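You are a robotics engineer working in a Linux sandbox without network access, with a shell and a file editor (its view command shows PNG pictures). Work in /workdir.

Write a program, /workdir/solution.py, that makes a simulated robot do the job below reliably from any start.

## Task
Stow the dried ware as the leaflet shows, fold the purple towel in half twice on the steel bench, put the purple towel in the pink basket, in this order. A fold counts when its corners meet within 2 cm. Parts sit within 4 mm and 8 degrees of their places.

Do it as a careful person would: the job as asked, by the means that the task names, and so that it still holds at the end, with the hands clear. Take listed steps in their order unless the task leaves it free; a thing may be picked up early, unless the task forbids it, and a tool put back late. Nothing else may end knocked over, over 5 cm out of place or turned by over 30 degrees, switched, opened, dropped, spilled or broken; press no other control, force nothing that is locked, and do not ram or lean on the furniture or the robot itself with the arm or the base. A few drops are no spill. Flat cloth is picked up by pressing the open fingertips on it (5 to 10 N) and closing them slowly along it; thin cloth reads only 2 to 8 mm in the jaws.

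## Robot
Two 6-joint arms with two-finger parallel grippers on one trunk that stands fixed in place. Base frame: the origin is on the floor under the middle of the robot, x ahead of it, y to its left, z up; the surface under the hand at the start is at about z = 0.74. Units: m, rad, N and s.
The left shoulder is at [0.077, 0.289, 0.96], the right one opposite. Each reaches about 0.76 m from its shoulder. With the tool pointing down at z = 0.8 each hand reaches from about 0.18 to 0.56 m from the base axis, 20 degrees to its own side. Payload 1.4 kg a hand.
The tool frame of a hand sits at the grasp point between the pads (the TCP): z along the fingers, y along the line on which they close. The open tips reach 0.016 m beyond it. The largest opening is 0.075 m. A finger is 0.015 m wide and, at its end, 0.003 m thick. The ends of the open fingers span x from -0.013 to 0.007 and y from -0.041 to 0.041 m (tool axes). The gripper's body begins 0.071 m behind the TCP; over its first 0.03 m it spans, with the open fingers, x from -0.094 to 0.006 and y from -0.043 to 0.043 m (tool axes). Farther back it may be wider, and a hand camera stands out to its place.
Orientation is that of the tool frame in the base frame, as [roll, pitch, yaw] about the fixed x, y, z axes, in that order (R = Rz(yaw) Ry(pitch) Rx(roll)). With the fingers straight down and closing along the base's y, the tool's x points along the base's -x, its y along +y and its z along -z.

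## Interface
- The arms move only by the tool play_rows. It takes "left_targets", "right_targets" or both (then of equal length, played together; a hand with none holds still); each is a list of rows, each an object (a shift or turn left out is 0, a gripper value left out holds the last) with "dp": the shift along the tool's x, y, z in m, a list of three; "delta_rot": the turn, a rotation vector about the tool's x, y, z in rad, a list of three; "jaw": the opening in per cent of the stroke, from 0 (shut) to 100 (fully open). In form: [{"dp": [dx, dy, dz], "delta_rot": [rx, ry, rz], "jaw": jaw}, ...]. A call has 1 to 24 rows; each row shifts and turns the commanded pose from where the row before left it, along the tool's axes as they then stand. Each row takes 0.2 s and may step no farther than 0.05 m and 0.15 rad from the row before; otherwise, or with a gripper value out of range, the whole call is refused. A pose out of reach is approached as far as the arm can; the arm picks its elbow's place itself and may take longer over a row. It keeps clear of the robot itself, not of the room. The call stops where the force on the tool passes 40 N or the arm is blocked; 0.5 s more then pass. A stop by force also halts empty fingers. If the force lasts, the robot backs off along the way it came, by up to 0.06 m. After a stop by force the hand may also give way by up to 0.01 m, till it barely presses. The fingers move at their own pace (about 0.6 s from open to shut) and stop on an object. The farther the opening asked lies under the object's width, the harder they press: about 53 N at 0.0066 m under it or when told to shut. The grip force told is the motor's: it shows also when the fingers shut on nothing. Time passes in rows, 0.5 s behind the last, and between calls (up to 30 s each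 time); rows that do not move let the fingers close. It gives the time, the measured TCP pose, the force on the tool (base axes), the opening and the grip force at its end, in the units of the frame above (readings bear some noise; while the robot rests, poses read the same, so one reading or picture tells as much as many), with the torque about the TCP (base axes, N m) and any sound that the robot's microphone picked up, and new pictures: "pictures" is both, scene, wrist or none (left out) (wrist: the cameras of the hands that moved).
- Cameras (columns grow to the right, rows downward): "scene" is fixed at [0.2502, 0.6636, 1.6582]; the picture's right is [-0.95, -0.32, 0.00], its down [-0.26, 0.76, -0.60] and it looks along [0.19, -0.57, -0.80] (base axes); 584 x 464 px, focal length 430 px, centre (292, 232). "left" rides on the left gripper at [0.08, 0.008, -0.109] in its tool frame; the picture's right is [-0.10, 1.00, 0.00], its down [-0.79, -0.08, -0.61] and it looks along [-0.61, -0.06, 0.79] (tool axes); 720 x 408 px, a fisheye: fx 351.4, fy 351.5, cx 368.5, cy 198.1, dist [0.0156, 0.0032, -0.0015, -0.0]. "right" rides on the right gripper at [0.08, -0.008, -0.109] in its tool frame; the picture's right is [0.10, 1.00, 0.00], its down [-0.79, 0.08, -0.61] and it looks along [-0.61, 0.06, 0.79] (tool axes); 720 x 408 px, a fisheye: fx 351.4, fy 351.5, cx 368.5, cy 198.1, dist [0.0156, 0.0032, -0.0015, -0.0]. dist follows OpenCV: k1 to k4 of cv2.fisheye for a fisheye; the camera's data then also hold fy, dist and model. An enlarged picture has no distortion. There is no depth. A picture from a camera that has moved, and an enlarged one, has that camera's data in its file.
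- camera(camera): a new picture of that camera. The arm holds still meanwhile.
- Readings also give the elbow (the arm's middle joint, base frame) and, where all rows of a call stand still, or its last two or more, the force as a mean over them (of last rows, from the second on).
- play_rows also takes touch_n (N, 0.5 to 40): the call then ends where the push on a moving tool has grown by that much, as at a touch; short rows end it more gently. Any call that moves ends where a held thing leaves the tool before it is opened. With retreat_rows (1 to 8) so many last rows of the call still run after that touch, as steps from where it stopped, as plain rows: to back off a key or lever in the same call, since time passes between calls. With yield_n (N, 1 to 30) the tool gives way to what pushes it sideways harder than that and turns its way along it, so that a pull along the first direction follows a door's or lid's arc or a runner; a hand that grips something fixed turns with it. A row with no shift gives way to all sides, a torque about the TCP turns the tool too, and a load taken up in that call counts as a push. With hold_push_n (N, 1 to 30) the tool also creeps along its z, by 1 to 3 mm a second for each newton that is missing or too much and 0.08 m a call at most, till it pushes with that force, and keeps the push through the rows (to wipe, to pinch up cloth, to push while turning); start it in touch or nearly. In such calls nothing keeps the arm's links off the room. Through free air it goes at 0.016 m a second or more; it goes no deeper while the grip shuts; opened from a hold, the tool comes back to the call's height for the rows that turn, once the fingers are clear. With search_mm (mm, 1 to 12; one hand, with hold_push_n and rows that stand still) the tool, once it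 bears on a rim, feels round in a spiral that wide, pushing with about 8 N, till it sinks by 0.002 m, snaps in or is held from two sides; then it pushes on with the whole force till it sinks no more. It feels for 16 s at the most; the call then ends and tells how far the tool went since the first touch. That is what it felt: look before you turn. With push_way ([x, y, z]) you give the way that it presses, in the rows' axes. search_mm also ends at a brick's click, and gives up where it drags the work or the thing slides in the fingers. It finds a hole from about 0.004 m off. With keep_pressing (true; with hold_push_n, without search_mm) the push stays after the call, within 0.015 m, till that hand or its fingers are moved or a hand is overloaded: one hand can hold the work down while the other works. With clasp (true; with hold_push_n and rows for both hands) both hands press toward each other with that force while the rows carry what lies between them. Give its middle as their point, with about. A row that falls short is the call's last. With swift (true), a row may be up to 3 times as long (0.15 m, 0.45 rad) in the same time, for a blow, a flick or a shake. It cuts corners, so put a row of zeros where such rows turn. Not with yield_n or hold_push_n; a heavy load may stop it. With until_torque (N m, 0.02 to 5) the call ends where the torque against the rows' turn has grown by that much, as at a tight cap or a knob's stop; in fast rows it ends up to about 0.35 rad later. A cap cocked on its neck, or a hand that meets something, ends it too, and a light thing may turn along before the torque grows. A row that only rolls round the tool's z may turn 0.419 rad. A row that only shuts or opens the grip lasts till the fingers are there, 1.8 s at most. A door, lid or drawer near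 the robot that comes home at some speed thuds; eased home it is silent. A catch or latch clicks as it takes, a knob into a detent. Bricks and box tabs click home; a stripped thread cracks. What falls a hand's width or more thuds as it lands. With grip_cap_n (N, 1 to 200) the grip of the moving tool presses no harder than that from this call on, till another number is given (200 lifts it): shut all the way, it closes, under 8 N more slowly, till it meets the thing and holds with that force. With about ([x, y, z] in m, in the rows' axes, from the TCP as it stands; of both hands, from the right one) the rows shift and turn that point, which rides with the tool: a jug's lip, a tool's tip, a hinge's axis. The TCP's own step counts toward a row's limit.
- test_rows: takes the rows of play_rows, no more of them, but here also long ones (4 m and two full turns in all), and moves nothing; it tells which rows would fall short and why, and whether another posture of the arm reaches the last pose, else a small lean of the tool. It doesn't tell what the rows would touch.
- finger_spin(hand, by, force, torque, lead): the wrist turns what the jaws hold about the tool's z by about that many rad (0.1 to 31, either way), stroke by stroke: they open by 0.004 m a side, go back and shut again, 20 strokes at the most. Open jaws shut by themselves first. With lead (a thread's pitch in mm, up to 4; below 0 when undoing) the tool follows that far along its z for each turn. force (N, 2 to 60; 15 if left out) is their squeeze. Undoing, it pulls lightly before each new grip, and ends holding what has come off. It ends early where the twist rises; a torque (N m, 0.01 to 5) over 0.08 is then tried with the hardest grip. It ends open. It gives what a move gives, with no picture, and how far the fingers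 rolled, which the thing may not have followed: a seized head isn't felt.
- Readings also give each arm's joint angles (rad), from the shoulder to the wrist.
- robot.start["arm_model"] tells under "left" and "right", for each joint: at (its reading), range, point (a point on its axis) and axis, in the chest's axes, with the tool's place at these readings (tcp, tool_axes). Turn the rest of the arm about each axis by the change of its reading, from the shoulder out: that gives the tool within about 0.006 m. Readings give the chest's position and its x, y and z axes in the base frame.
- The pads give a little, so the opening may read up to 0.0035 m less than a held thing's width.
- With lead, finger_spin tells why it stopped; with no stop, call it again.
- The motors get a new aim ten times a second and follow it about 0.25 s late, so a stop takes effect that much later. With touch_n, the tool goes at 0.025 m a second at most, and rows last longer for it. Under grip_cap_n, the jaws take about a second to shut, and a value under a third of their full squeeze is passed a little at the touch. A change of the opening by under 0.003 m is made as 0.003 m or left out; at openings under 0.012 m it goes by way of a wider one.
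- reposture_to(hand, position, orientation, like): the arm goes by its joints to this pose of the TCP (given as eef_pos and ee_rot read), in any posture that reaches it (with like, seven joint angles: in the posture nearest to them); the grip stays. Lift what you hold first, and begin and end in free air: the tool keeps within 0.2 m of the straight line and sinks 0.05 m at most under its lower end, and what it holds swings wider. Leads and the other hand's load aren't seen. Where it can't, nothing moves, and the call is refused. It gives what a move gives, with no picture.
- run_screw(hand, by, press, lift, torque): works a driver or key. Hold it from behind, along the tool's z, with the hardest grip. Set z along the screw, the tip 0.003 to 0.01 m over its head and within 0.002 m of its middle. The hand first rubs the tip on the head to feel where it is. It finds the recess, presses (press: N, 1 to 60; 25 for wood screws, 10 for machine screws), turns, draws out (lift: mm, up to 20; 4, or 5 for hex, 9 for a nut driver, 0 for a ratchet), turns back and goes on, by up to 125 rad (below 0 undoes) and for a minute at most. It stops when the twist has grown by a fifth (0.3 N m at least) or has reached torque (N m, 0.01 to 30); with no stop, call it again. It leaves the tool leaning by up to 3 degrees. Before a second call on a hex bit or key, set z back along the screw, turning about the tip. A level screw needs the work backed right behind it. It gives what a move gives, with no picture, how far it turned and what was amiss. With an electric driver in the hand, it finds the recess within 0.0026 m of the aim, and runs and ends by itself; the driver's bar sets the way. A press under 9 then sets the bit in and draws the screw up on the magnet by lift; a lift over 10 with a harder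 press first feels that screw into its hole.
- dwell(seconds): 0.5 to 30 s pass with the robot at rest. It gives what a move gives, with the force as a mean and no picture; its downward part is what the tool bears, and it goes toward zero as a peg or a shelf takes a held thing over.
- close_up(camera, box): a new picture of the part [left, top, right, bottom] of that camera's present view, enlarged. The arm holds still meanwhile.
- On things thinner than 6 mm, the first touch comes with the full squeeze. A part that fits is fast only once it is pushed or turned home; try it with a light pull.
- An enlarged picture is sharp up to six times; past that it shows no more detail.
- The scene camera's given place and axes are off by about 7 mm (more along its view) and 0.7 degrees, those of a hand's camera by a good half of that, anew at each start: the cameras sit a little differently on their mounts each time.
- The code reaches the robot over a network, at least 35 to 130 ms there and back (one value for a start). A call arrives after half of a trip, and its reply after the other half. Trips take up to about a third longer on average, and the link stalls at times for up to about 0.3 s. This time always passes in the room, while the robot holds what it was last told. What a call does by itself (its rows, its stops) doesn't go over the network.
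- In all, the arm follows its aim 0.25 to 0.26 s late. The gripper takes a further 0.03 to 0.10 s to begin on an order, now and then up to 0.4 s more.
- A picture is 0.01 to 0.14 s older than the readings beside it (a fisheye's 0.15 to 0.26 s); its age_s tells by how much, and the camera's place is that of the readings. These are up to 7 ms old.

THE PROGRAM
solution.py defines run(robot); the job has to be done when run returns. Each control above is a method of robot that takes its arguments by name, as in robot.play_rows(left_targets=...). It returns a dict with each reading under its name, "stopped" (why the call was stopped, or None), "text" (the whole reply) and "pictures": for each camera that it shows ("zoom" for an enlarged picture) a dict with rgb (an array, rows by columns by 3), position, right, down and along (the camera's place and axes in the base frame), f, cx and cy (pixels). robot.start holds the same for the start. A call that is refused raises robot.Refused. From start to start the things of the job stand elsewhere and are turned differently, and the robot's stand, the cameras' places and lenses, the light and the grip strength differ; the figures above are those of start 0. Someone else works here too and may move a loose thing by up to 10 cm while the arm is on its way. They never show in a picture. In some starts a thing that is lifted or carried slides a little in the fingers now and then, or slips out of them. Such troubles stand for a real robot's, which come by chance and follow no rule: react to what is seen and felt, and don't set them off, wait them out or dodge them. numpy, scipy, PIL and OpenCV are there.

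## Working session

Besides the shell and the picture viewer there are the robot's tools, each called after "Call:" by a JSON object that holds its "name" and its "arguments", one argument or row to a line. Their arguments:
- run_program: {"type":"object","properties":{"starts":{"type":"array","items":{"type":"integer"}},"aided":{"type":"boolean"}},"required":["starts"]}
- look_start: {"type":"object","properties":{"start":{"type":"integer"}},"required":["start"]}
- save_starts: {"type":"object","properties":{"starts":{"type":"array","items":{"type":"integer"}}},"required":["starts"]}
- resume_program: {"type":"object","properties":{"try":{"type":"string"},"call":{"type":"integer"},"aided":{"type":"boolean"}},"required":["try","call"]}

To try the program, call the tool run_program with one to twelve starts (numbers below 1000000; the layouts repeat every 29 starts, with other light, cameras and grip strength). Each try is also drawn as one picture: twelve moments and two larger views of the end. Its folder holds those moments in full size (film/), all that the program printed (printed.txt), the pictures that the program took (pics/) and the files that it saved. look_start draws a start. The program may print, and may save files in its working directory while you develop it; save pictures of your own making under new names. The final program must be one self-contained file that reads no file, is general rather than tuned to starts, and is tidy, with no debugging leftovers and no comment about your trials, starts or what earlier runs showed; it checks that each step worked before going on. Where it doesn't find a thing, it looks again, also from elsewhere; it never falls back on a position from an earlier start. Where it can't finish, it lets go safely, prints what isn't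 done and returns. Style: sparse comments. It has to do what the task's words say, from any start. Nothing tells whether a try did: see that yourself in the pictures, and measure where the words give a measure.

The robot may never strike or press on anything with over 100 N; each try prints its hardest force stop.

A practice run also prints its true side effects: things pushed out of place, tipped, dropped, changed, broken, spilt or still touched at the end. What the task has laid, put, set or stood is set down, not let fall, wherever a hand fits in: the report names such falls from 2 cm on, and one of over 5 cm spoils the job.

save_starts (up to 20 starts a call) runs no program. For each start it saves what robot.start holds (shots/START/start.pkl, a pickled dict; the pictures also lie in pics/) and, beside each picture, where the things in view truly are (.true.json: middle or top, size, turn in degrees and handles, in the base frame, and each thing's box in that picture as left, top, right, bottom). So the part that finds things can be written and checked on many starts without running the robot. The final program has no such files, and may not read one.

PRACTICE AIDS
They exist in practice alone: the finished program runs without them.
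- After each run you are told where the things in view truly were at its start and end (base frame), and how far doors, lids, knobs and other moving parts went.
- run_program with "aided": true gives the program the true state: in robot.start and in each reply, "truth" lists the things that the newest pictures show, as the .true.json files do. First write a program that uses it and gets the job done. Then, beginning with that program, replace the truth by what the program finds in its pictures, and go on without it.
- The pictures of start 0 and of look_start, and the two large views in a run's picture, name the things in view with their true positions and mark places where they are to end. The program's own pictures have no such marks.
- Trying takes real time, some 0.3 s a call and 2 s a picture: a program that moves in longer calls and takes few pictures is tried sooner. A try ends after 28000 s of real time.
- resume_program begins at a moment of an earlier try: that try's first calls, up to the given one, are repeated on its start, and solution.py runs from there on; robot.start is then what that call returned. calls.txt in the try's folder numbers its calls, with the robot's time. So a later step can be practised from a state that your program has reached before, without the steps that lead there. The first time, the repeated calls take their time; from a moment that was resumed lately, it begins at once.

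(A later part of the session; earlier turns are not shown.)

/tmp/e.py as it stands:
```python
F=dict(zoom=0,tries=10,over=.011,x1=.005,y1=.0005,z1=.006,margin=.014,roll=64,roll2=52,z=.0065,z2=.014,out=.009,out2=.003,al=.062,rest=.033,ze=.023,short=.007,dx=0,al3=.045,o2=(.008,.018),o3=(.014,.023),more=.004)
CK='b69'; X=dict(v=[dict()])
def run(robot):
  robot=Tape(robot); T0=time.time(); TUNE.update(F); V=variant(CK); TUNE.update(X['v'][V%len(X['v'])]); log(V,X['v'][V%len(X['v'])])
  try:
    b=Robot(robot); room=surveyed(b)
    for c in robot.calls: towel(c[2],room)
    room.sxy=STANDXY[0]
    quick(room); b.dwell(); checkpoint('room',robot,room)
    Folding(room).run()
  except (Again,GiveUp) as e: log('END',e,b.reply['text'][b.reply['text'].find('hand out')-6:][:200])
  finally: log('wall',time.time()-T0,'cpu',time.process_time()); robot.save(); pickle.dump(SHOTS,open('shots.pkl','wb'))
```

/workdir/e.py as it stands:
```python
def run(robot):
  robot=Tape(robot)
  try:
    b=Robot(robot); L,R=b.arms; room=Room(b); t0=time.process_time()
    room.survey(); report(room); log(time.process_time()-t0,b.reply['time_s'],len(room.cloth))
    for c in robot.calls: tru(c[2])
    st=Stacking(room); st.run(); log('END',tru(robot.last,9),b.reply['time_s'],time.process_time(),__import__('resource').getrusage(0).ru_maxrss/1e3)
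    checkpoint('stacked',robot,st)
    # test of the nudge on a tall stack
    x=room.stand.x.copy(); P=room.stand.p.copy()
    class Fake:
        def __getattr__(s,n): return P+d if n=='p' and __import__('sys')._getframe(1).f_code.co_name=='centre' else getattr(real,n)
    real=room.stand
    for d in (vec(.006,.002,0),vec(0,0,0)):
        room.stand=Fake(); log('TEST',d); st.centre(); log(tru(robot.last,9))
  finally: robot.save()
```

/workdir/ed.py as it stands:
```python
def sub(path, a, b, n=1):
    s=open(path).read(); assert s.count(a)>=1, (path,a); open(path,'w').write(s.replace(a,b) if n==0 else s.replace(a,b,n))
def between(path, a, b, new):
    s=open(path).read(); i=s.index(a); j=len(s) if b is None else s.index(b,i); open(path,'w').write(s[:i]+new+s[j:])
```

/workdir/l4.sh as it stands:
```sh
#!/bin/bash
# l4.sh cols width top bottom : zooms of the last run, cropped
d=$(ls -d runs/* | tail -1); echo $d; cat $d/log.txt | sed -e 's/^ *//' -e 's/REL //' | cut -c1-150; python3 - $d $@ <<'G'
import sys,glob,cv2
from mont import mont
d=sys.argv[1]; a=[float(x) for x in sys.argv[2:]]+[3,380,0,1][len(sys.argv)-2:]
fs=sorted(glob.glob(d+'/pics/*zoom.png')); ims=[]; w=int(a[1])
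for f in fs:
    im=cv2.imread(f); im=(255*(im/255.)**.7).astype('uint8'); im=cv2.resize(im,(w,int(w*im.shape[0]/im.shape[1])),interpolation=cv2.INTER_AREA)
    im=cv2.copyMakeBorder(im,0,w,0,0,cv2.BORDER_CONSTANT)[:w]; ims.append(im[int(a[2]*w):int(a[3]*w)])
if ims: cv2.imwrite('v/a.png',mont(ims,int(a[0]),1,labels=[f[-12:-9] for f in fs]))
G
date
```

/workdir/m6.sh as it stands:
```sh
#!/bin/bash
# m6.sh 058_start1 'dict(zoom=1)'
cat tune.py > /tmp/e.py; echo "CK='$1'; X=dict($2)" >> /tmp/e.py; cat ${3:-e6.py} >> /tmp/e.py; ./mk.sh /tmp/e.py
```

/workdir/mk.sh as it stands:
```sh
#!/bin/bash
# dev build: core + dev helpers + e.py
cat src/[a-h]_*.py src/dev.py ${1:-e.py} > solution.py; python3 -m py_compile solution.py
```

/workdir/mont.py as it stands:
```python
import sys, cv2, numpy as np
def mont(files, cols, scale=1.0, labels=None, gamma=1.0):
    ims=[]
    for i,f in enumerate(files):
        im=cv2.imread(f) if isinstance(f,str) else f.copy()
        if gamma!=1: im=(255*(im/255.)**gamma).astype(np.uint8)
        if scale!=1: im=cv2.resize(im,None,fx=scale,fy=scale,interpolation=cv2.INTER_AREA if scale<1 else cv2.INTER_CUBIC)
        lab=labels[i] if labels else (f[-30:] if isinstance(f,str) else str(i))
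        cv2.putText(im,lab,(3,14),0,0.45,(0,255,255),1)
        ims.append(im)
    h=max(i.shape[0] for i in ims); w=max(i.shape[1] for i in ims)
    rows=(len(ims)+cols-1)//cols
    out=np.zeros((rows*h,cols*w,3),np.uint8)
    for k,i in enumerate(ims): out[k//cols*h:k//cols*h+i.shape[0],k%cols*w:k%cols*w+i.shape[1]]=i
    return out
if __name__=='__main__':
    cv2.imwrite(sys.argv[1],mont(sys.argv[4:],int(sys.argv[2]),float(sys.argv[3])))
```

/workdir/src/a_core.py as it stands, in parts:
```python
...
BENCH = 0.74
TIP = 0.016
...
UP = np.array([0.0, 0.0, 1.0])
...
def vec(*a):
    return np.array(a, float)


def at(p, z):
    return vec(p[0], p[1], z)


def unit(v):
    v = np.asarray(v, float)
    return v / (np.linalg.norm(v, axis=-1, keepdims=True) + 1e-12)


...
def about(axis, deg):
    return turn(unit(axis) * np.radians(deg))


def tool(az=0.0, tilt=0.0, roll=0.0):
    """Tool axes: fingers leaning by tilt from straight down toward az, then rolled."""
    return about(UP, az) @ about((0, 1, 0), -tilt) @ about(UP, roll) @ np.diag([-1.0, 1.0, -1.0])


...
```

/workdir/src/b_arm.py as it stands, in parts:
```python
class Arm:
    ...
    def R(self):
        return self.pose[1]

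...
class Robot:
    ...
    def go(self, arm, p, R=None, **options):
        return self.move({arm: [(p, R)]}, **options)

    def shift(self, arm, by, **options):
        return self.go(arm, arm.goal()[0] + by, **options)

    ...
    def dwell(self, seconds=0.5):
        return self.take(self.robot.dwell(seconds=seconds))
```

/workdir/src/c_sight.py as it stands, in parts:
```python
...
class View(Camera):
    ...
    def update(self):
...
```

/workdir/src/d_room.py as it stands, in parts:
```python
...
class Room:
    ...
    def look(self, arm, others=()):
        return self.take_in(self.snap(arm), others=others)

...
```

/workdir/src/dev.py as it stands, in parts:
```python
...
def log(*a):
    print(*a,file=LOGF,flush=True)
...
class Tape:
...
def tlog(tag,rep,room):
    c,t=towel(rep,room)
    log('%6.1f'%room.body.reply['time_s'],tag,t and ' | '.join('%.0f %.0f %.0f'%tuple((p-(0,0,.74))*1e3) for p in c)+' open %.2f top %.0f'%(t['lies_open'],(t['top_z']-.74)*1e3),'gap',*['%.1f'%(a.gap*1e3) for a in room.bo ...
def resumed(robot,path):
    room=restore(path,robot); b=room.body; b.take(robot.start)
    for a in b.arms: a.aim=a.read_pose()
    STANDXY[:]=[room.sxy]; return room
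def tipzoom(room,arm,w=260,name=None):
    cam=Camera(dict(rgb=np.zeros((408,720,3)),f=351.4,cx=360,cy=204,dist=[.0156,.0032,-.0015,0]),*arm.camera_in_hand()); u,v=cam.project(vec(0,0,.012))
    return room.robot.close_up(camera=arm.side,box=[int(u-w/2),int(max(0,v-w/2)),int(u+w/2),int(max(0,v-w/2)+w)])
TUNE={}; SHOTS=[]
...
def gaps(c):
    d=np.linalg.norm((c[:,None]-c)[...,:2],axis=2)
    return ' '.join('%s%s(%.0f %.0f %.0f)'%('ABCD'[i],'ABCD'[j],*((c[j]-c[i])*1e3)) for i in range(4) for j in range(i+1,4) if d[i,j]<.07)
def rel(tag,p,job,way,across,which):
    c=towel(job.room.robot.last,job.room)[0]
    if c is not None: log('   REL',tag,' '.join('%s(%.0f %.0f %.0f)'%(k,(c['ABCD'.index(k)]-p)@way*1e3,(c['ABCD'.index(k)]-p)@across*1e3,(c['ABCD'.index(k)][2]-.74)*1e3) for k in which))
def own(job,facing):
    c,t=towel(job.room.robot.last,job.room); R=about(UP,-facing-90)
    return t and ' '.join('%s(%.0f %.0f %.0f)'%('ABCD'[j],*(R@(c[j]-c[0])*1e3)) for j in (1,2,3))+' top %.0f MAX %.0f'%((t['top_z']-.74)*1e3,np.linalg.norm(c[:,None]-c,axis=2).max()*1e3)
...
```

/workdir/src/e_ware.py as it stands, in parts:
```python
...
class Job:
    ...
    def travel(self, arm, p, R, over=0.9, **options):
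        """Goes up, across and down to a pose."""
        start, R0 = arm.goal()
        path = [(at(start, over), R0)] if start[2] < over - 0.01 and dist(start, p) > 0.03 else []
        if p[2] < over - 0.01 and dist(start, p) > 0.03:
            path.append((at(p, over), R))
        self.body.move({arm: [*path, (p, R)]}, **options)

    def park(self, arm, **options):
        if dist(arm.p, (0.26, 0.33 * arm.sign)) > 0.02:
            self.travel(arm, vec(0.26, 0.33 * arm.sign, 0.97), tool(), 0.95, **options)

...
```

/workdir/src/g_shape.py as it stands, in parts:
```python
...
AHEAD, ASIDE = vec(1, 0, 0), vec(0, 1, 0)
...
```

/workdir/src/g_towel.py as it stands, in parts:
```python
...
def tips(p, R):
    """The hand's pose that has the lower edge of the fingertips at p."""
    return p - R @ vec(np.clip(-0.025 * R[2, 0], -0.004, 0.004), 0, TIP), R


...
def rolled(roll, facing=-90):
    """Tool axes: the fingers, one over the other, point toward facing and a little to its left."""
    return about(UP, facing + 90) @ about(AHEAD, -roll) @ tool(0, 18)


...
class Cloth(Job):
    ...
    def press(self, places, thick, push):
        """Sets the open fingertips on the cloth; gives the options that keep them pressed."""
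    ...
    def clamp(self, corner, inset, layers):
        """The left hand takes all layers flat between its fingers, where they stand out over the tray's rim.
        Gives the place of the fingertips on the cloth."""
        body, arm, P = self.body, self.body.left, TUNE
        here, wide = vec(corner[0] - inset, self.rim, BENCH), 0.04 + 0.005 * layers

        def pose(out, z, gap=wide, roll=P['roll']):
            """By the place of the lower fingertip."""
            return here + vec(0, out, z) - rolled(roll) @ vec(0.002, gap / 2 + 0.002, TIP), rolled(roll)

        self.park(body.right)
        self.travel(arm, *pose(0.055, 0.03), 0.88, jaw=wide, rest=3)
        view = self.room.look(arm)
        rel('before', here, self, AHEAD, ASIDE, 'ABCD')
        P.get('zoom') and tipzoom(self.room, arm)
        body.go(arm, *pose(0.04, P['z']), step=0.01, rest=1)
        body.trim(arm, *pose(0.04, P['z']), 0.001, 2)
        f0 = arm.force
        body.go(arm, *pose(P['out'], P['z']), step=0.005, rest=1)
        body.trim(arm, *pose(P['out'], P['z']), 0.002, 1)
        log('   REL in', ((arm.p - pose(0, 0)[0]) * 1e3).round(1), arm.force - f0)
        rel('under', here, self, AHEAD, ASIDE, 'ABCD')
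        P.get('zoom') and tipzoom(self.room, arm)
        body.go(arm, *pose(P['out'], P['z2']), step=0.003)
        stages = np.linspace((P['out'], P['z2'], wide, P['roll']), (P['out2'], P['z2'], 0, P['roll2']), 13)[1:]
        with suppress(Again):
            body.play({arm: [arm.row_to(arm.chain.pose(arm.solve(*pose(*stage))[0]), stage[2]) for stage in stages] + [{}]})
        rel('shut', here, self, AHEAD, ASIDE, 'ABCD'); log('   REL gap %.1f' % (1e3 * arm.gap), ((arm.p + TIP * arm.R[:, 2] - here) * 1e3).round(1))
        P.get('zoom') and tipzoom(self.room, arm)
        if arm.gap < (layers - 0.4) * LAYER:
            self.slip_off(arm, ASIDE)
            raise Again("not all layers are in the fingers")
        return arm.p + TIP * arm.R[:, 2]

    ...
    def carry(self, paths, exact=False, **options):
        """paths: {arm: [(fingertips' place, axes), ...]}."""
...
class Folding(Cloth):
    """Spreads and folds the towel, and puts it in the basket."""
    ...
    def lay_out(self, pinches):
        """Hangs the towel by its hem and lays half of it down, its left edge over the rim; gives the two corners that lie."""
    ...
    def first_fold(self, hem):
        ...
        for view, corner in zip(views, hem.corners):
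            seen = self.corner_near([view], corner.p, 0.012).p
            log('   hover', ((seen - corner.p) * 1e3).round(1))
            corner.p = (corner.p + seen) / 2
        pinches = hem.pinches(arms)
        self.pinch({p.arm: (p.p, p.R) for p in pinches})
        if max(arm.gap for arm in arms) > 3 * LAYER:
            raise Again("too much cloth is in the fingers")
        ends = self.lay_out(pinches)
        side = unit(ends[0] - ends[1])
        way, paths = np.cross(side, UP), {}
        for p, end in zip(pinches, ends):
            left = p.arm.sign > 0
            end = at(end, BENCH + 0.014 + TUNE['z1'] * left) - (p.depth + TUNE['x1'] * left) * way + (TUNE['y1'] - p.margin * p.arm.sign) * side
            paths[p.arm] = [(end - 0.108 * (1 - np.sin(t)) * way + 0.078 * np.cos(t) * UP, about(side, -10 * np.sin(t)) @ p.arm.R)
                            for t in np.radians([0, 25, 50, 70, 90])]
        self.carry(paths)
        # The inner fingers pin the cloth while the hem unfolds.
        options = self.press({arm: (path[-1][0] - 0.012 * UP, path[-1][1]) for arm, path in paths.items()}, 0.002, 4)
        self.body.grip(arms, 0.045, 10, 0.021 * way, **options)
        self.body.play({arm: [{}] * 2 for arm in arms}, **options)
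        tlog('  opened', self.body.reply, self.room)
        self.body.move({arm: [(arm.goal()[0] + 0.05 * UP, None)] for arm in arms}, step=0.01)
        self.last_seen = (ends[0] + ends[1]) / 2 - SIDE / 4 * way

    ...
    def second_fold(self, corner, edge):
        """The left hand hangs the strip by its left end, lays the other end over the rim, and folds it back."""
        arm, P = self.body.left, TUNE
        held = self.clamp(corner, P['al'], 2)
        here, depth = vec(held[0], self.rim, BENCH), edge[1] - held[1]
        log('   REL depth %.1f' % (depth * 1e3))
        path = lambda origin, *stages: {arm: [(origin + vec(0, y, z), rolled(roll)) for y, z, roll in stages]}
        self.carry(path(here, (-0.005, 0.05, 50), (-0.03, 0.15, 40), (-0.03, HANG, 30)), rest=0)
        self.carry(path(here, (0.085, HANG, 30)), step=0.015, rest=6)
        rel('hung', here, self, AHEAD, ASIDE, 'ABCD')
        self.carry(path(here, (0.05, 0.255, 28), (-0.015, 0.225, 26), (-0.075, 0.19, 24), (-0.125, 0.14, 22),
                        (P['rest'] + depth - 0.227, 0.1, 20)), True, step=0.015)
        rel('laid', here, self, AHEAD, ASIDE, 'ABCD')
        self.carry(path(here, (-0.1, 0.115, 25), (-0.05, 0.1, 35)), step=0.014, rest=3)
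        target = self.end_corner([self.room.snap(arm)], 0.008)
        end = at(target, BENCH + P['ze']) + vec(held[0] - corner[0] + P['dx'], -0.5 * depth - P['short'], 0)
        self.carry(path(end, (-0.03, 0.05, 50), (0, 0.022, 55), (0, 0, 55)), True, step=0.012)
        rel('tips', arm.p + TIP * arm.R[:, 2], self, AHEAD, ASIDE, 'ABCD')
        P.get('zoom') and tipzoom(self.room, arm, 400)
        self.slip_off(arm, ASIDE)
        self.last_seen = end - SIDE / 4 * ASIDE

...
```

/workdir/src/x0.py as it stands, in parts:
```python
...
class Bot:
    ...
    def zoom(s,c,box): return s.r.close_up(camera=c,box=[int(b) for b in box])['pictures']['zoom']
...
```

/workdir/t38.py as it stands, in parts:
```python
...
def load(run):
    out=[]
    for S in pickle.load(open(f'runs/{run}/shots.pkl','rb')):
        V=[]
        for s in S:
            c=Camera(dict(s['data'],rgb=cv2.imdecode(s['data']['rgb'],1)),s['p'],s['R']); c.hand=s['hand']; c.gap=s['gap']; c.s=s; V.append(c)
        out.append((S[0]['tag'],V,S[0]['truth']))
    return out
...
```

View /workdir/v/a.png

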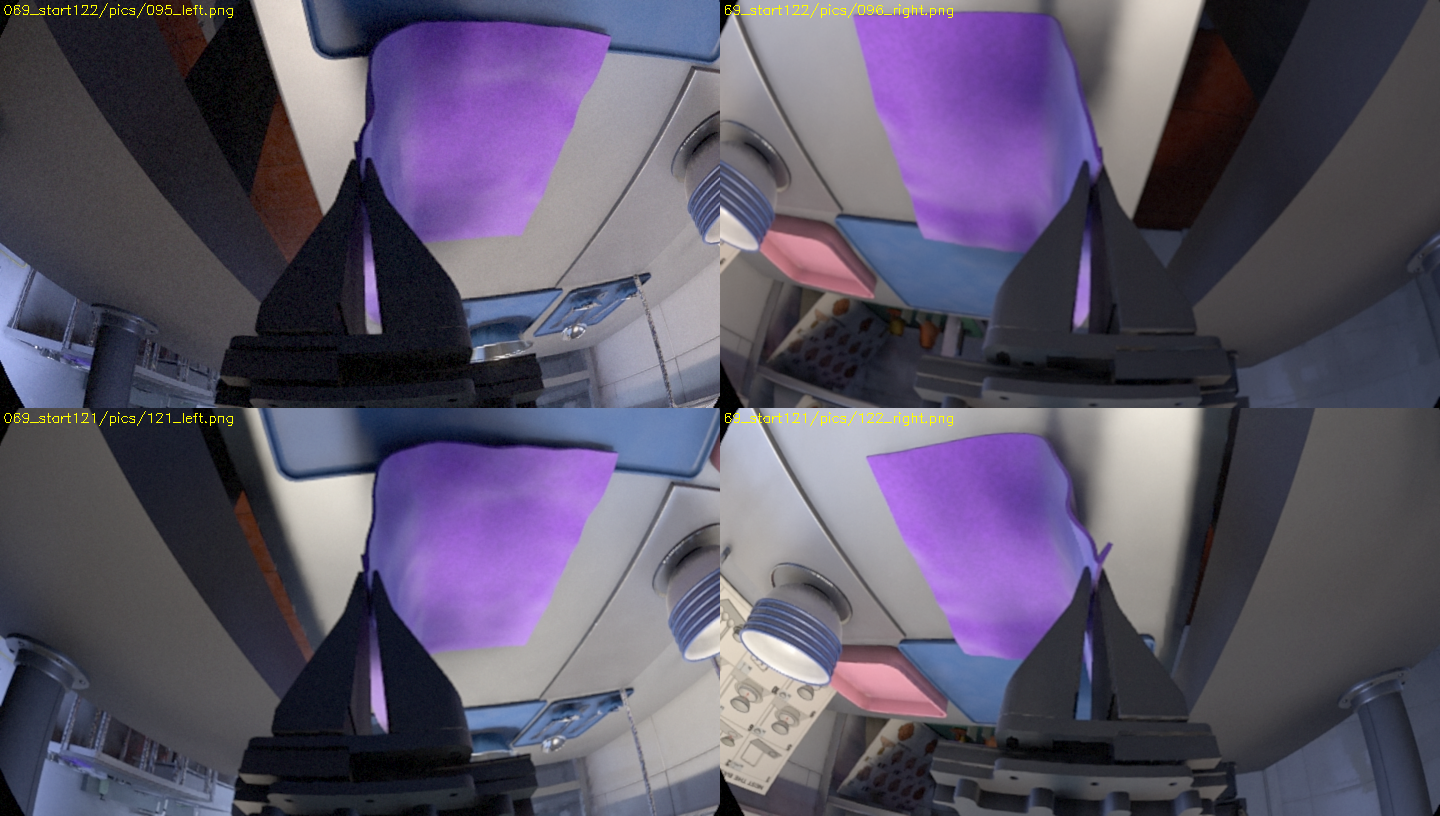

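```bash
cd /workdir && cat > e9.py <<'E'
def run(robot):
    start,calls=pickle.load(open('/workdir/runs/069_start122/tape.pkl','rb'))
    def show(r):
        T=[t for t in r.get('truth',[]) if 'towel' in t['name']]; log((np.array(T[0]['own_corners'])-(0,0,.74)).ravel()*1e3 if T else '')
        robot.close_up(camera='left',box=[130,0,530,230])
    k=calls[76][1]; n=len(k['left_targets'])
    for a,b in ((0,7),(7,10),(10,n)):
        show(robot.play_rows(left_targets=k['left_targets'][a:b]+[{}],right_targets=k['right_targets'][a:b]+[{}]))
    for i in range(77,85):
        r=robot.play_rows(**calls[i][1])
        if i in (81,83,84): show(r)
E
./mk.sh e9.py
```

```text
(no output)
```

Call:
{"name": "resume_program", "arguments": {
  "try": "069_start122",
  "call": 76,
  "aided": true
}}

```text
start 122: the program ran to its end; ended at 176 s after 17 calls; force stops 0; side effects: none; picture: runs/070_start122/film.png
truly, at the start (base frame, m): ware stand middle [0.645, -0.031, 0.881], turned -90.0 degrees; large nesting basin middle [0.472, -0.482, 0.773], turned -90.0 degrees; small nesting basin middle [0.315, -0.345, 0.77], turned -90.0 degrees; blue-rimmed rice bowl middle [0.4, 0.36, 0.771], turned -90.0 degrees; blue-rimmed rice bowl middle [0.289, 0.461, 0.771], turned -90.0 degrees; blue-rimmed rice bowl middle [0.289, 0.259, 0.771], turned -90.0 degrees; blue-rimmed rice bowl middle [0.511, 0.461, 0.771], turned -90.0 degrees; blue-rimmed rice bowl middle [0.511, 0.259, 0.771], turned -90.0 degrees; blue-rimmed rice bowl middle [0.29, -0.518, 0.771], turned -90.0 degrees; short ladle middle [0.648, -0.424, 0.753], turned -87.0 degrees; short ladle middle [0.706, -0.461, 0.753], turned 93.0 degrees; short ladle middle [0.76, -0.417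, 0.753], turned -87.0 degrees; purple towel middle [0.362, -0.038, 0.755], its own corners [[0.415, -0.078, 0.741], [0.387, 0.018, 0.741], [0.278, 0.054, 0.742], [0.32, -0.194, 0.745]], 45% lying open; steel bench top [0.62, -0.23, 0.74], turned -90.0 degrees; ware basket top [0.689, 0.322, 0.744], turned -91.0 degrees; blue draining tray middle [0.4, 0.36, 0.745], turned -90.0 degrees
truly, at the end (base frame, m): ware stand middle [0.645, -0.03, 0.881], turned -90.0 degrees; large nesting basin middle [0.472, -0.482, 0.773], turned -90.0 degrees; small nesting basin middle [0.315, -0.345, 0.77], turned -90.0 degrees; blue-rimmed rice bowl middle [0.64, 0.092, 0.784], turned -92.0 degrees; blue-rimmed rice bowl middle [0.64, 0.092, 0.812], turned 155.0 degrees; blue-rimmed rice bowl middle [0.64, 0.092, 0.803], turned 43.0 degrees; blue-rimmed rice bowl middle [0.64, 0.092, 0.793], turned -115.0 degrees; blue-rimmed rice bowl middle [0.64, 0.092, 0.775], turned -47.0 degrees; blue-rimmed rice bowl middle [0.29, -0.518, 0.771], turned -90.0 degrees; short ladle middle [0.648, -0.424, 0.753], turned -87.0 degrees; short ladle middle [0.706, -0.461, 0.753], turned 93.0 degrees; short ladle middle [0.76, -0.417, 0.753], turned -87.0 degrees; purple towel middle [0.375, 0.082, 0.746], its own corners [[0.428, -0.06, 0.742], [0.45, 0.211, 0.758], [0.456, 0.206, 0.759], [0.425, -0.059, 0.752]], 51% lying open; steel bench top [0.62, -0.23, 0.74], turned -90.0 degrees; ware basket top [0.689, 0.322, 0.744], turned -91.0 degrees; blue draining tray middle [0.4, 0.36, 0.745], turned -90.0 degrees
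```

```bash
cd /workdir && ./l4.sh 3 500 0 .6
```

```text
runs/070_start122
[427. -56.   2. 434. 216.  13. 352. 212.  80. 343. -49.  76.]
[427. -56.   2. 434. 216.  13. 384. 210.  53. 374. -49.  50.]
[422. -58.   3. 441. 214.  11. 400. 209.  16. 391. -49.  12.]
[428. -58.   3. 449. 212.  12. 407. 207.  14. 398. -49.   7.]
[429. -59.   3. 449. 203.  20. 407. 196.  15. 422. -54.  18.]
[428. -60.   2. 450. 211.  18. 456. 206.  19. 425. -59.  12.]
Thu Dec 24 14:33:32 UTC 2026
```

View /workdir/v/a.png

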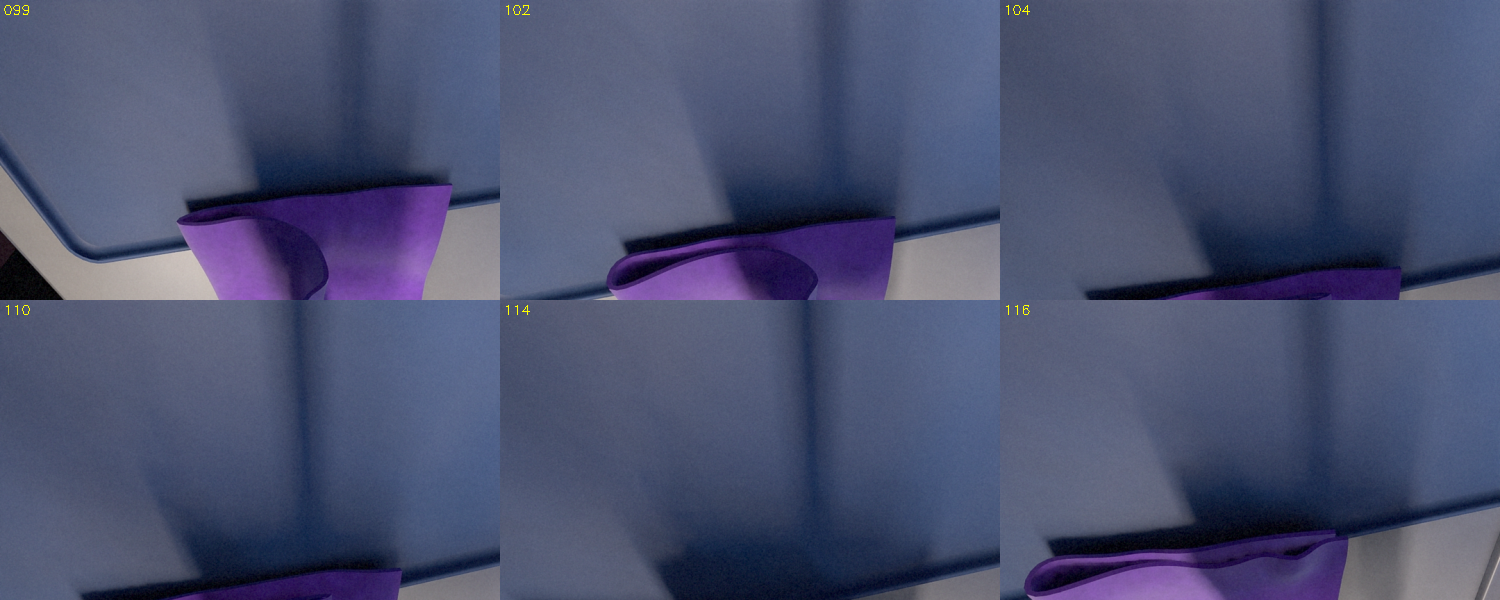

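```bash
cd /workdir && ./l4.sh 3 500 0.2 1 >/dev/null; python3 -c "
import cv2,glob
print([cv2.imread(f).shape for f in sorted(glob.glob('runs/070_start122/pics/*zoom.png'))])"
```

```text
[(720, 720, 3), (720, 720, 3), (720, 720, 3), (720, 720, 3), (720, 720, 3), (720, 720, 3)]
```

View /workdir/v/a.png

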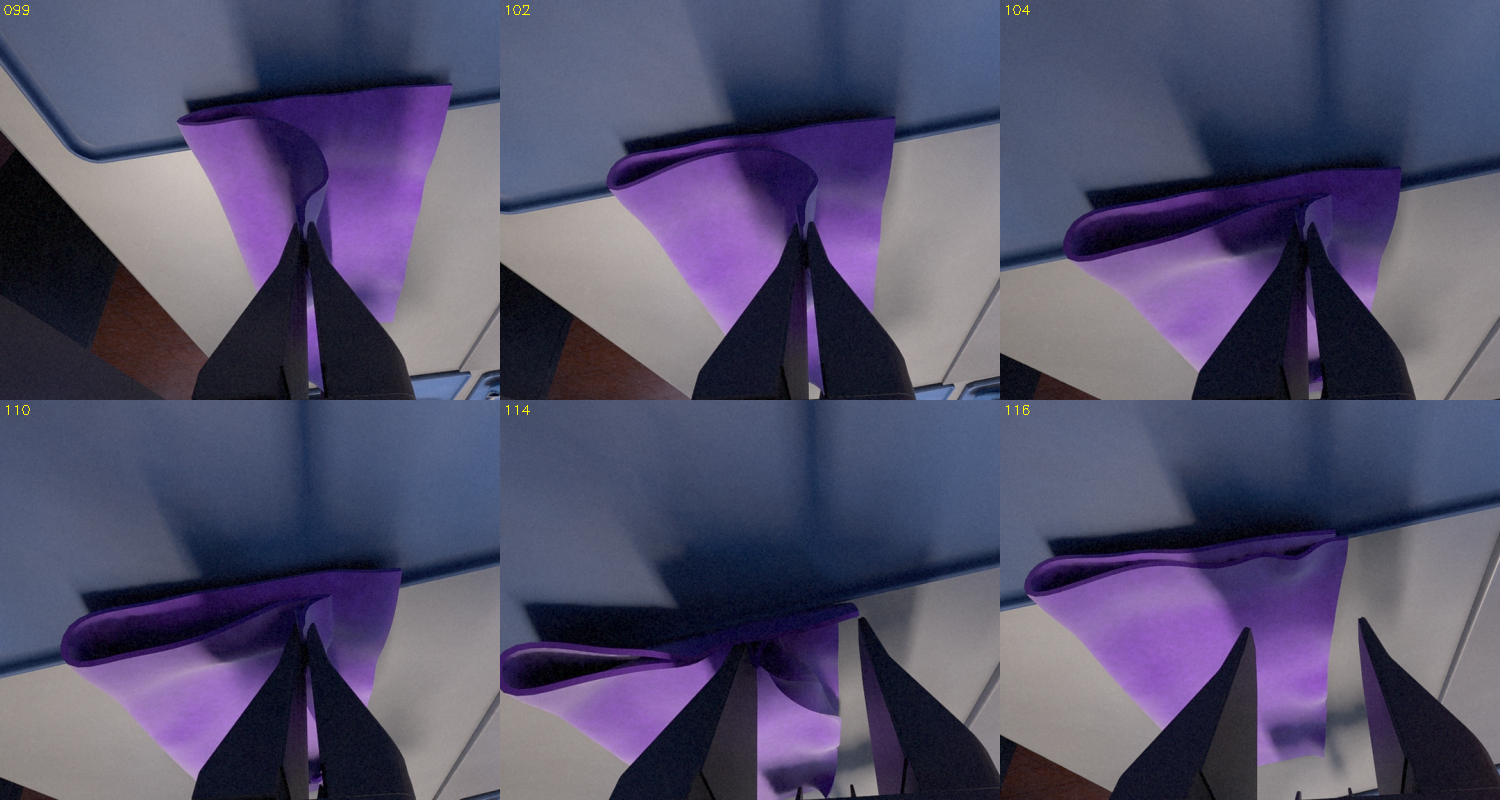

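```bash
cd /workdir && python3 - <<'E'
from ed import *
f='src/g_towel.py'
between(f,"        ends = self.lay_out(pinches)\n","        # The inner fingers pin",'''        self.fold_over(pinches, self.lay_out(pinches))

    def fold_over(self, pinches, ends):
        arms, P = self.body.arms, TUNE
        side = unit(ends[0] - ends[1])
        way, paths = np.cross(side, UP), {}
        for p, end in zip(pinches, ends):
            left = p.arm.sign > 0
            end = at(end, BENCH + 0.014 + P['z1'] * left) - (p.depth + P['x1'][left]) * way + (P['y1'] - p.margin * p.arm.sign) * side
            paths[p.arm] = [(end + x * 1e-3 * way + z * 1e-3 * UP, about(side, -P['tip'] * t) @ p.arm.R) for x, z, t in P['arc']]
        self.carry(paths)
        log('   tipped', [round(float(np.degrees(np.arcsin(arm.R[:, 2] @ way)))) for arm in arms]); tlog('  carried', self.body.reply, self.room)
        P.get('zoom') and [self.room.robot.close_up(camera=arm.side, box=[160, 0, 560, 400]) for arm in arms]
''')
sub(f,"""        options = self.press({arm: (path[-1][0] - 0.012 * UP, path[-1][1]) for arm, path in paths.items()}, 0.002, 4)
""","""        options = self.press({arm: (path[-1][0] - 0.012 * UP, path[-1][1]) for arm, path in paths.items()}, 0.002, 4)
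        tlog('  pressed', self.body.reply, self.room)
""")
E
cat > tune.py <<'E'
F=dict(zoom=0,tries=10,over=.011,x1=(.005,.005),y1=.0005,z1=.006,tip=10,arc=((-108,78,0),(-62,71,.42),(-25,50,.77),(-6.5,27,.94),(0,0,1)),margin=.014,roll=64,roll2=52,z=.0065,z2=.014,out=.009,out2=.003,al=.062,rest=.033,ze=.023,short=.007,dx=0,al3=.045,o2=(.008,.018),o3=(.014,.023),more=.004)
E
cat > e9.py <<'E'
def run(robot):
  robot=Tape(robot); TUNE.update(F); TUNE.update(X); robot.last=robot.start
  try:
    room=resumed(robot,'/workdir/runs/%s/room.ck'%CK); b=room.body; job=Folding(room); log(X,'rim',job.rim)
    b.dwell(); c=tlog('start',b.reply,room)
    class P: depth=.03; margin=.014
    ps=[P(),P()]; ps[0].arm,ps[1].arm=b.arms
    job.fold_over(ps,(c[1],c[0])); b.dwell(); log(gaps(tlog('end',b.reply,room)))
  except (Again,GiveUp) as e: log('END',e)
E
./m6.sh 069_start122 "zoom=1,z1=.012,tip=25,x1=(0,0),y1=.004" e9.py
```

```text
(no output)
```

Call:
{"name": "resume_program", "arguments": {
  "try": "069_start122",
  "call": 76,
  "aided": true
}}

```text
start 122: the program ran to its end; ended at 176 s after 13 calls; force stops 0; side effects: none; picture: runs/071_start122/film.png
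truly, at the start (base frame, m): ware stand middle [0.645, -0.031, 0.881], turned -90.0 degrees; large nesting basin middle [0.472, -0.482, 0.773], turned -90.0 degrees; small nesting basin middle [0.315, -0.345, 0.77], turned -90.0 degrees; blue-rimmed rice bowl middle [0.4, 0.36, 0.771], turned -90.0 degrees; blue-rimmed rice bowl middle [0.289, 0.461, 0.771], turned -90.0 degrees; blue-rimmed rice bowl middle [0.289, 0.259, 0.771], turned -90.0 degrees; blue-rimmed rice bowl middle [0.511, 0.461, 0.771], turned -90.0 degrees; blue-rimmed rice bowl middle [0.511, 0.259, 0.771], turned -90.0 degrees; blue-rimmed rice bowl middle [0.29, -0.518, 0.771], turned -90.0 degrees; short ladle middle [0.648, -0.424, 0.753], turned -87.0 degrees; short ladle middle [0.706, -0.461, 0.753], turned 93.0 degrees; short ladle middle [0.76, -0.417, 0.753], turned -87.0 degrees; purple towel middle [0.362, -0.038, 0.755], its own corners [[0.415, -0.078, 0.741], [0.387, 0.018, 0.741], [0.278, 0.054, 0.742], [0.32, -0.194, 0.745]], 45% lying open; steel bench top [0.62, -0.23, 0.74], turned -90.0 degrees; ware basket top [0.689, 0.322, 0.744], turned -91.0 degrees; blue draining tray middle [0.4, 0.36, 0.745], turned -90.0 degrees
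truly, at the end (base frame, m): ware stand middle [0.645, -0.03, 0.881], turned -90.0 degrees; large nesting basin middle [0.472, -0.482, 0.773], turned -90.0 degrees; small nesting basin middle [0.315, -0.345, 0.77], turned -90.0 degrees; blue-rimmed rice bowl middle [0.64, 0.092, 0.784], turned -92.0 degrees; blue-rimmed rice bowl middle [0.64, 0.092, 0.812], turned 155.0 degrees; blue-rimmed rice bowl middle [0.64, 0.092, 0.803], turned 43.0 degrees; blue-rimmed rice bowl middle [0.64, 0.092, 0.793], turned -115.0 degrees; blue-rimmed rice bowl middle [0.64, 0.092, 0.775], turned -47.0 degrees; blue-rimmed rice bowl middle [0.29, -0.518, 0.771], turned -90.0 degrees; short ladle middle [0.648, -0.424, 0.753], turned -87.0 degrees; short ladle middle [0.706, -0.461, 0.753], turned 93.0 degrees; short ladle middle [0.76, -0.417, 0.753], turned -87.0 degrees; purple towel middle [0.389, 0.085, 0.746], its own corners [[0.442, -0.058, 0.741], [0.453, 0.217, 0.753], [0.466, 0.219, 0.761], [0.453, -0.054, 0.75]], 52% lying open; steel bench top [0.62, -0.23, 0.74], turned -90.0 degrees; ware basket top [0.689, 0.322, 0.744], turned -91.0 degrees; blue draining tray middle [0.4, 0.36, 0.745], turned -90.0 degrees
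```

```bash
cd /workdir && ./l4.sh 2 500 0.2 .7
```

```text
runs/071_start122
{'zoom': 1, 'z1': 0.012, 'tip': 25, 'x1': (0, 0), 'y1': 0.004} rim 0.20492109170682085
160.1 start 419 -56 2 | 426 216 13 | 253 221 113 | 251 -48 113 open 0.67 top 127 gap 2.6 2.6
tipped [22, 22]
163.4   carried 421 -56 3 | 429 215 12 | 392 220 21 | 381 -48 14 open 0.48 top 34 gap 2.6 2.6
169.6   pressed 433 -52 3 | 437 214 11 | 397 220 14 | 391 -47 6 open 0.46 top 30 gap 2.6 2.6
173.2   opened 441 -51 2 | 445 216 9 | 407 222 14 | 397 -45 8 open 0.47 top 32 gap 44.8 44.8
176.0 end 434 -58 1 | 445 217 13 | 458 219 21 | 445 -54 10 open 0.52 top 30 gap 44.8 45.1
AD(11 4 9) BC(13 2 8)
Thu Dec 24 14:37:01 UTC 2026
```

View /workdir/v/a.png

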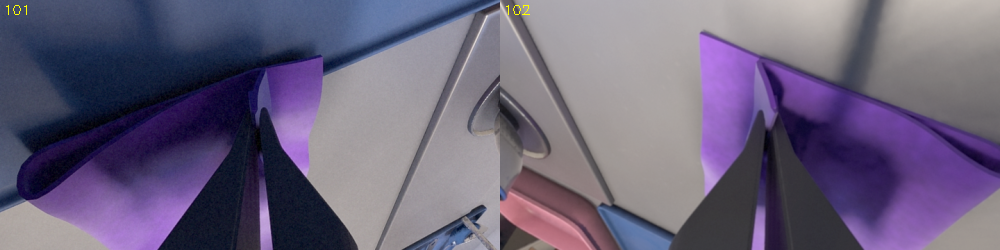

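```bash
cd /workdir && ./m6.sh 069_start122 "zoom=1,z1=.009,tip=10,x1=(0,0),y1=.004,arc=((-108,76,0),(-75,58,.3),(-42,30,.6),(-18,9,1),(0,0,1))" e9.py
```

```text
(no output)
```

Call:
{"name": "resume_program", "arguments": {
  "try": "069_start122",
  "call": 76,
  "aided": true
}}

```text
start 122: the program ran to its end; ended at 176 s after 13 calls; force stops 0; side effects: none; picture: runs/072_start122/film.png
truly, at the start (base frame, m): ware stand middle [0.645, -0.031, 0.881], turned -90.0 degrees; large nesting basin middle [0.472, -0.482, 0.773], turned -90.0 degrees; small nesting basin middle [0.315, -0.345, 0.77], turned -90.0 degrees; blue-rimmed rice bowl middle [0.4, 0.36, 0.771], turned -90.0 degrees; blue-rimmed rice bowl middle [0.289, 0.461, 0.771], turned -90.0 degrees; blue-rimmed rice bowl middle [0.289, 0.259, 0.771], turned -90.0 degrees; blue-rimmed rice bowl middle [0.511, 0.461, 0.771], turned -90.0 degrees; blue-rimmed rice bowl middle [0.511, 0.259, 0.771], turned -90.0 degrees; blue-rimmed rice bowl middle [0.29, -0.518, 0.771], turned -90.0 degrees; short ladle middle [0.648, -0.424, 0.753], turned -87.0 degrees; short ladle middle [0.706, -0.461, 0.753], turned 93.0 degrees; short ladle middle [0.76, -0.417, 0.753], turned -87.0 degrees; purple towel middle [0.362, -0.038, 0.755], its own corners [[0.415, -0.078, 0.741], [0.387, 0.018, 0.741], [0.278, 0.054, 0.742], [0.32, -0.194, 0.745]], 45% lying open; steel bench top [0.62, -0.23, 0.74], turned -90.0 degrees; ware basket top [0.689, 0.322, 0.744], turned -91.0 degrees; blue draining tray middle [0.4, 0.36, 0.745], turned -90.0 degrees
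truly, at the end (base frame, m): ware stand middle [0.645, -0.03, 0.881], turned -90.0 degrees; large nesting basin middle [0.472, -0.482, 0.773], turned -90.0 degrees; small nesting basin middle [0.315, -0.345, 0.77], turned -90.0 degrees; blue-rimmed rice bowl middle [0.64, 0.092, 0.784], turned -92.0 degrees; blue-rimmed rice bowl middle [0.64, 0.092, 0.812], turned 155.0 degrees; blue-rimmed rice bowl middle [0.64, 0.092, 0.803], turned 43.0 degrees; blue-rimmed rice bowl middle [0.64, 0.092, 0.793], turned -115.0 degrees; blue-rimmed rice bowl middle [0.64, 0.092, 0.775], turned -47.0 degrees; blue-rimmed rice bowl middle [0.29, -0.518, 0.771], turned -90.0 degrees; short ladle middle [0.648, -0.424, 0.753], turned -87.0 degrees; short ladle middle [0.706, -0.461, 0.753], turned 93.0 degrees; short ladle middle [0.76, -0.417, 0.753], turned -87.0 degrees; purple towel middle [0.37, 0.086, 0.746], its own corners [[0.43, -0.057, 0.742], [0.447, 0.214, 0.753], [0.43, 0.219, 0.77], [0.423, -0.052, 0.751]], 52% lying open; steel bench top [0.62, -0.23, 0.74], turned -90.0 degrees; ware basket top [0.689, 0.322, 0.744], turned -91.0 degrees; blue draining tray middle [0.4, 0.36, 0.745], turned -90.0 degrees
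```

```bash
cd /workdir && ./l4.sh 2 500 0.2 .7
```

```text
runs/072_start122
{'zoom': 1, 'z1': 0.009, 'tip': 10, 'x1': (0, 0), 'y1': 0.004, 'arc': ((-108, 76, 0), (-75, 58, 0.3), (-42, 30, 0.6), (-18, 9, 1), (0, 0, 1))} rim 0.2
160.1 start 419 -56 2 | 426 216 13 | 253 221 113 | 251 -48 113 open 0.67 top 127 gap 2.6 2.6
tipped [8, 8]
163.4   carried 423 -57 2 | 433 215 13 | 391 221 19 | 383 -49 16 open 0.52 top 35 gap 2.6 2.6
169.6   pressed 424 -58 3 | 440 212 12 | 399 220 13 | 388 -49 6 open 0.51 top 35 gap 2.6 2.6
173.2   opened 422 -57 3 | 438 214 11 | 406 223 31 | 413 -51 14 open 0.52 top 33 gap 44.8 44.4
176.0 end 422 -57 2 | 439 214 13 | 422 219 30 | 415 -52 11 open 0.52 top 32 gap 44.8 44.4
AD(-7 5 9) BC(-17 5 17)
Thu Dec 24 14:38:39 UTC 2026
```

View /workdir/v/a.png

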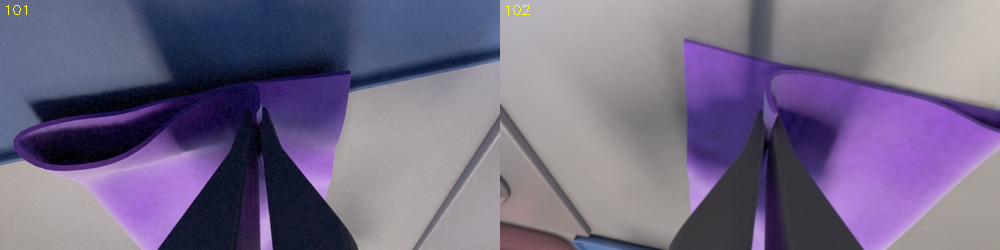

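```bash
cd /workdir && ./m6.sh 069_start122 "zoom=1,z1=.009,tip=10,x1=(.003,0),y1=.004,arc=((-108,76,0),(-62,70,.3),(-25,49,.6),(-3,27,.8),(9,11,1),(17,0,1))" e9.py
```

```text
(no output)
```

Call:
{"name": "resume_program", "arguments": {
  "try": "069_start122",
  "call": 76,
  "aided": true
}}

```text
start 122: the program ran to its end; ended at 176 s after 13 calls; force stops 0; side effects: none; picture: runs/073_start122/film.png
truly, at the start (base frame, m): ware stand middle [0.645, -0.031, 0.881], turned -90.0 degrees; large nesting basin middle [0.472, -0.482, 0.773], turned -90.0 degrees; small nesting basin middle [0.315, -0.345, 0.77], turned -90.0 degrees; blue-rimmed rice bowl middle [0.4, 0.36, 0.771], turned -90.0 degrees; blue-rimmed rice bowl middle [0.289, 0.461, 0.771], turned -90.0 degrees; blue-rimmed rice bowl middle [0.289, 0.259, 0.771], turned -90.0 degrees; blue-rimmed rice bowl middle [0.511, 0.461, 0.771], turned -90.0 degrees; blue-rimmed rice bowl middle [0.511, 0.259, 0.771], turned -90.0 degrees; blue-rimmed rice bowl middle [0.29, -0.518, 0.771], turned -90.0 degrees; short ladle middle [0.648, -0.424, 0.753], turned -87.0 degrees; short ladle middle [0.706, -0.461, 0.753], turned 93.0 degrees; short ladle middle [0.76, -0.417, 0.753], turned -87.0 degrees; purple towel middle [0.362, -0.038, 0.755], its own corners [[0.415, -0.078, 0.741], [0.387, 0.018, 0.741], [0.278, 0.054, 0.742], [0.32, -0.194, 0.745]], 45% lying open; steel bench top [0.62, -0.23, 0.74], turned -90.0 degrees; ware basket top [0.689, 0.322, 0.744], turned -91.0 degrees; blue draining tray middle [0.4, 0.36, 0.745], turned -90.0 degrees
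truly, at the end (base frame, m): ware stand middle [0.645, -0.03, 0.881], turned -90.0 degrees; large nesting basin middle [0.472, -0.482, 0.773], turned -90.0 degrees; small nesting basin middle [0.315, -0.345, 0.77], turned -90.0 degrees; blue-rimmed rice bowl middle [0.64, 0.092, 0.784], turned -92.0 degrees; blue-rimmed rice bowl middle [0.64, 0.092, 0.812], turned 155.0 degrees; blue-rimmed rice bowl middle [0.64, 0.092, 0.803], turned 43.0 degrees; blue-rimmed rice bowl middle [0.64, 0.092, 0.793], turned -115.0 degrees; blue-rimmed rice bowl middle [0.64, 0.092, 0.775], turned -47.0 degrees; blue-rimmed rice bowl middle [0.29, -0.518, 0.771], turned -90.0 degrees; short ladle middle [0.648, -0.424, 0.753], turned -87.0 degrees; short ladle middle [0.706, -0.461, 0.753], turned 93.0 degrees; short ladle middle [0.76, -0.417, 0.753], turned -87.0 degrees; purple towel middle [0.375, 0.085, 0.746], its own corners [[0.427, -0.055, 0.741], [0.439, 0.215, 0.752], [0.444, 0.22, 0.769], [0.438, -0.052, 0.751]], 51% lying open; steel bench top [0.62, -0.23, 0.74], turned -90.0 degrees; ware basket top [0.689, 0.322, 0.744], turned -91.0 degrees; blue draining tray middle [0.4, 0.36, 0.745], turned -90.0 degrees
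```

```bash
cd /workdir && ./l4.sh 2 500 0.2 .7
```

```text
runs/073_start122
{'zoom': 1, 'z1': 0.009, 'tip': 10, 'x1': (0.003, 0), 'y1': 0.004, 'arc': ((-108, 76, 0), (-62, 70, 0.3), (-25, 49, 0.6), (-3, 27, 0.8), (9, 11, 1), (
160.1 start 419 -56 2 | 426 216 13 | 253 221 113 | 251 -48 113 open 0.67 top 127 gap 2.6 2.6
tipped [8, 8]
163.6   carried 418 -57 3 | 427 217 14 | 409 222 20 | 396 -49 15 open 0.47 top 34 gap 2.6 2.6
169.8   pressed 419 -56 3 | 432 213 11 | 415 220 13 | 402 -48 7 open 0.47 top 32 gap 2.6 2.6
173.6   opened 420 -54 3 | 430 215 9 | 426 221 31 | 423 -49 22 open 0.49 top 31 gap 45.1 45.5
176.3 end 419 -55 1 | 431 215 12 | 436 220 29 | 430 -52 11 open 0.51 top 32 gap 45.1 45.5
AD(11 3 10) BC(5 5 17)
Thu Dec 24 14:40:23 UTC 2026
```

```bash
cd /workdir && python3 - <<'E'
from ed import *
f='src/g_towel.py'
sub(f,"""        self.park(body.right)
        self.travel(arm, *pose(0.055, 0.03), 0.88, jaw=wide, rest=3)
        view = self.room.look(arm)
        rel('before', here, self, AHEAD, ASIDE, 'ABCD')
        P.get('zoom') and tipzoom(self.room, arm)
""","""        self.park(body.right)
        self.travel(arm, *pose(0.055, 0.03), 0.88, jaw=wide, rest=3)
        view = self.room.look(arm)
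        rel('before', here, self, AHEAD, ASIDE, 'ABCD')
        P.get('zoom') and tipzoom(self.room, arm, 400)
        # The other hand presses the towel down beside the rim, which levers its end up.
        helper, spot = body.right, (here + vec(0, -P['hy'], 0.002), tool(75, 40))
        self.travel(helper, *tips(spot[0] + 0.05 * UP, spot[1]), 0.88, jaw=P['hgap'], rest=3)
        self.room.look(helper)
        self.press({helper: spot}, 0.002 * layers, P['hpush'])
        rel('levered', here, self, AHEAD, ASIDE, 'ABCD'); log('   REL helper', ((helper.p + TIP * helper.R[:, 2] - here) * 1e3).round(1))
        P.get('zoom') and tipzoom(self.room, arm, 400)
""")
sub(f,"""        rel('under', here, self, AHEAD, ASIDE, 'ABCD')
        P.get('zoom') and tipzoom(self.room, arm)
        body.go(arm, *pose(P['out'], P['z2']), step=0.003)
""","""        rel('under', here, self, AHEAD, ASIDE, 'ABCD')
        P.get('zoom') and tipzoom(self.room, arm, 400)
        body.shift(helper, 0.03 * UP - 0.03 * helper.R[:, 2], step=0.015)
        self.park(helper)
        body.go(arm, *pose(P['out'], P['z2']), step=0.003)
""")
sub(f,"""        P.get('zoom') and tipzoom(self.room, arm)
        if arm.gap <""","""        P.get('zoom') and tipzoom(self.room, arm, 400)
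        if arm.gap <""")
E
sed -i 's/more=.004/more=.004,hy=.02,hgap=.02,hpush=5/' tune.py
cat > e10.py <<'E'
def run(robot):
  robot=Tape(robot); TUNE.update(F); TUNE.update(X); robot.last=robot.start
  try:
    room=resumed(robot,'/workdir/runs/%s/room.ck'%CK); b=room.body; job=Folding(room); log(X,'rim',job.rim)
    b.dwell(); c=tlog('start',b.reply,room); log(own(job,-90))
    held=job.clamp(c.mean(0),TUNE['al3'],4); arm=b.left
    job.carry({arm: [(held + vec(0, y, z), rolled(52)) for y, z in ((-0.01, 0.04), (-0.04, 0.11), (-0.04, 0.17))]}, step=0.015, rest=2); log(own(job,-90))
  except (Again,GiveUp) as e: log('END',e,b.reply['text'][-300:])
E
./m6.sh 069_start127 "zoom=1" e10.py
```

```text
(no output)
```

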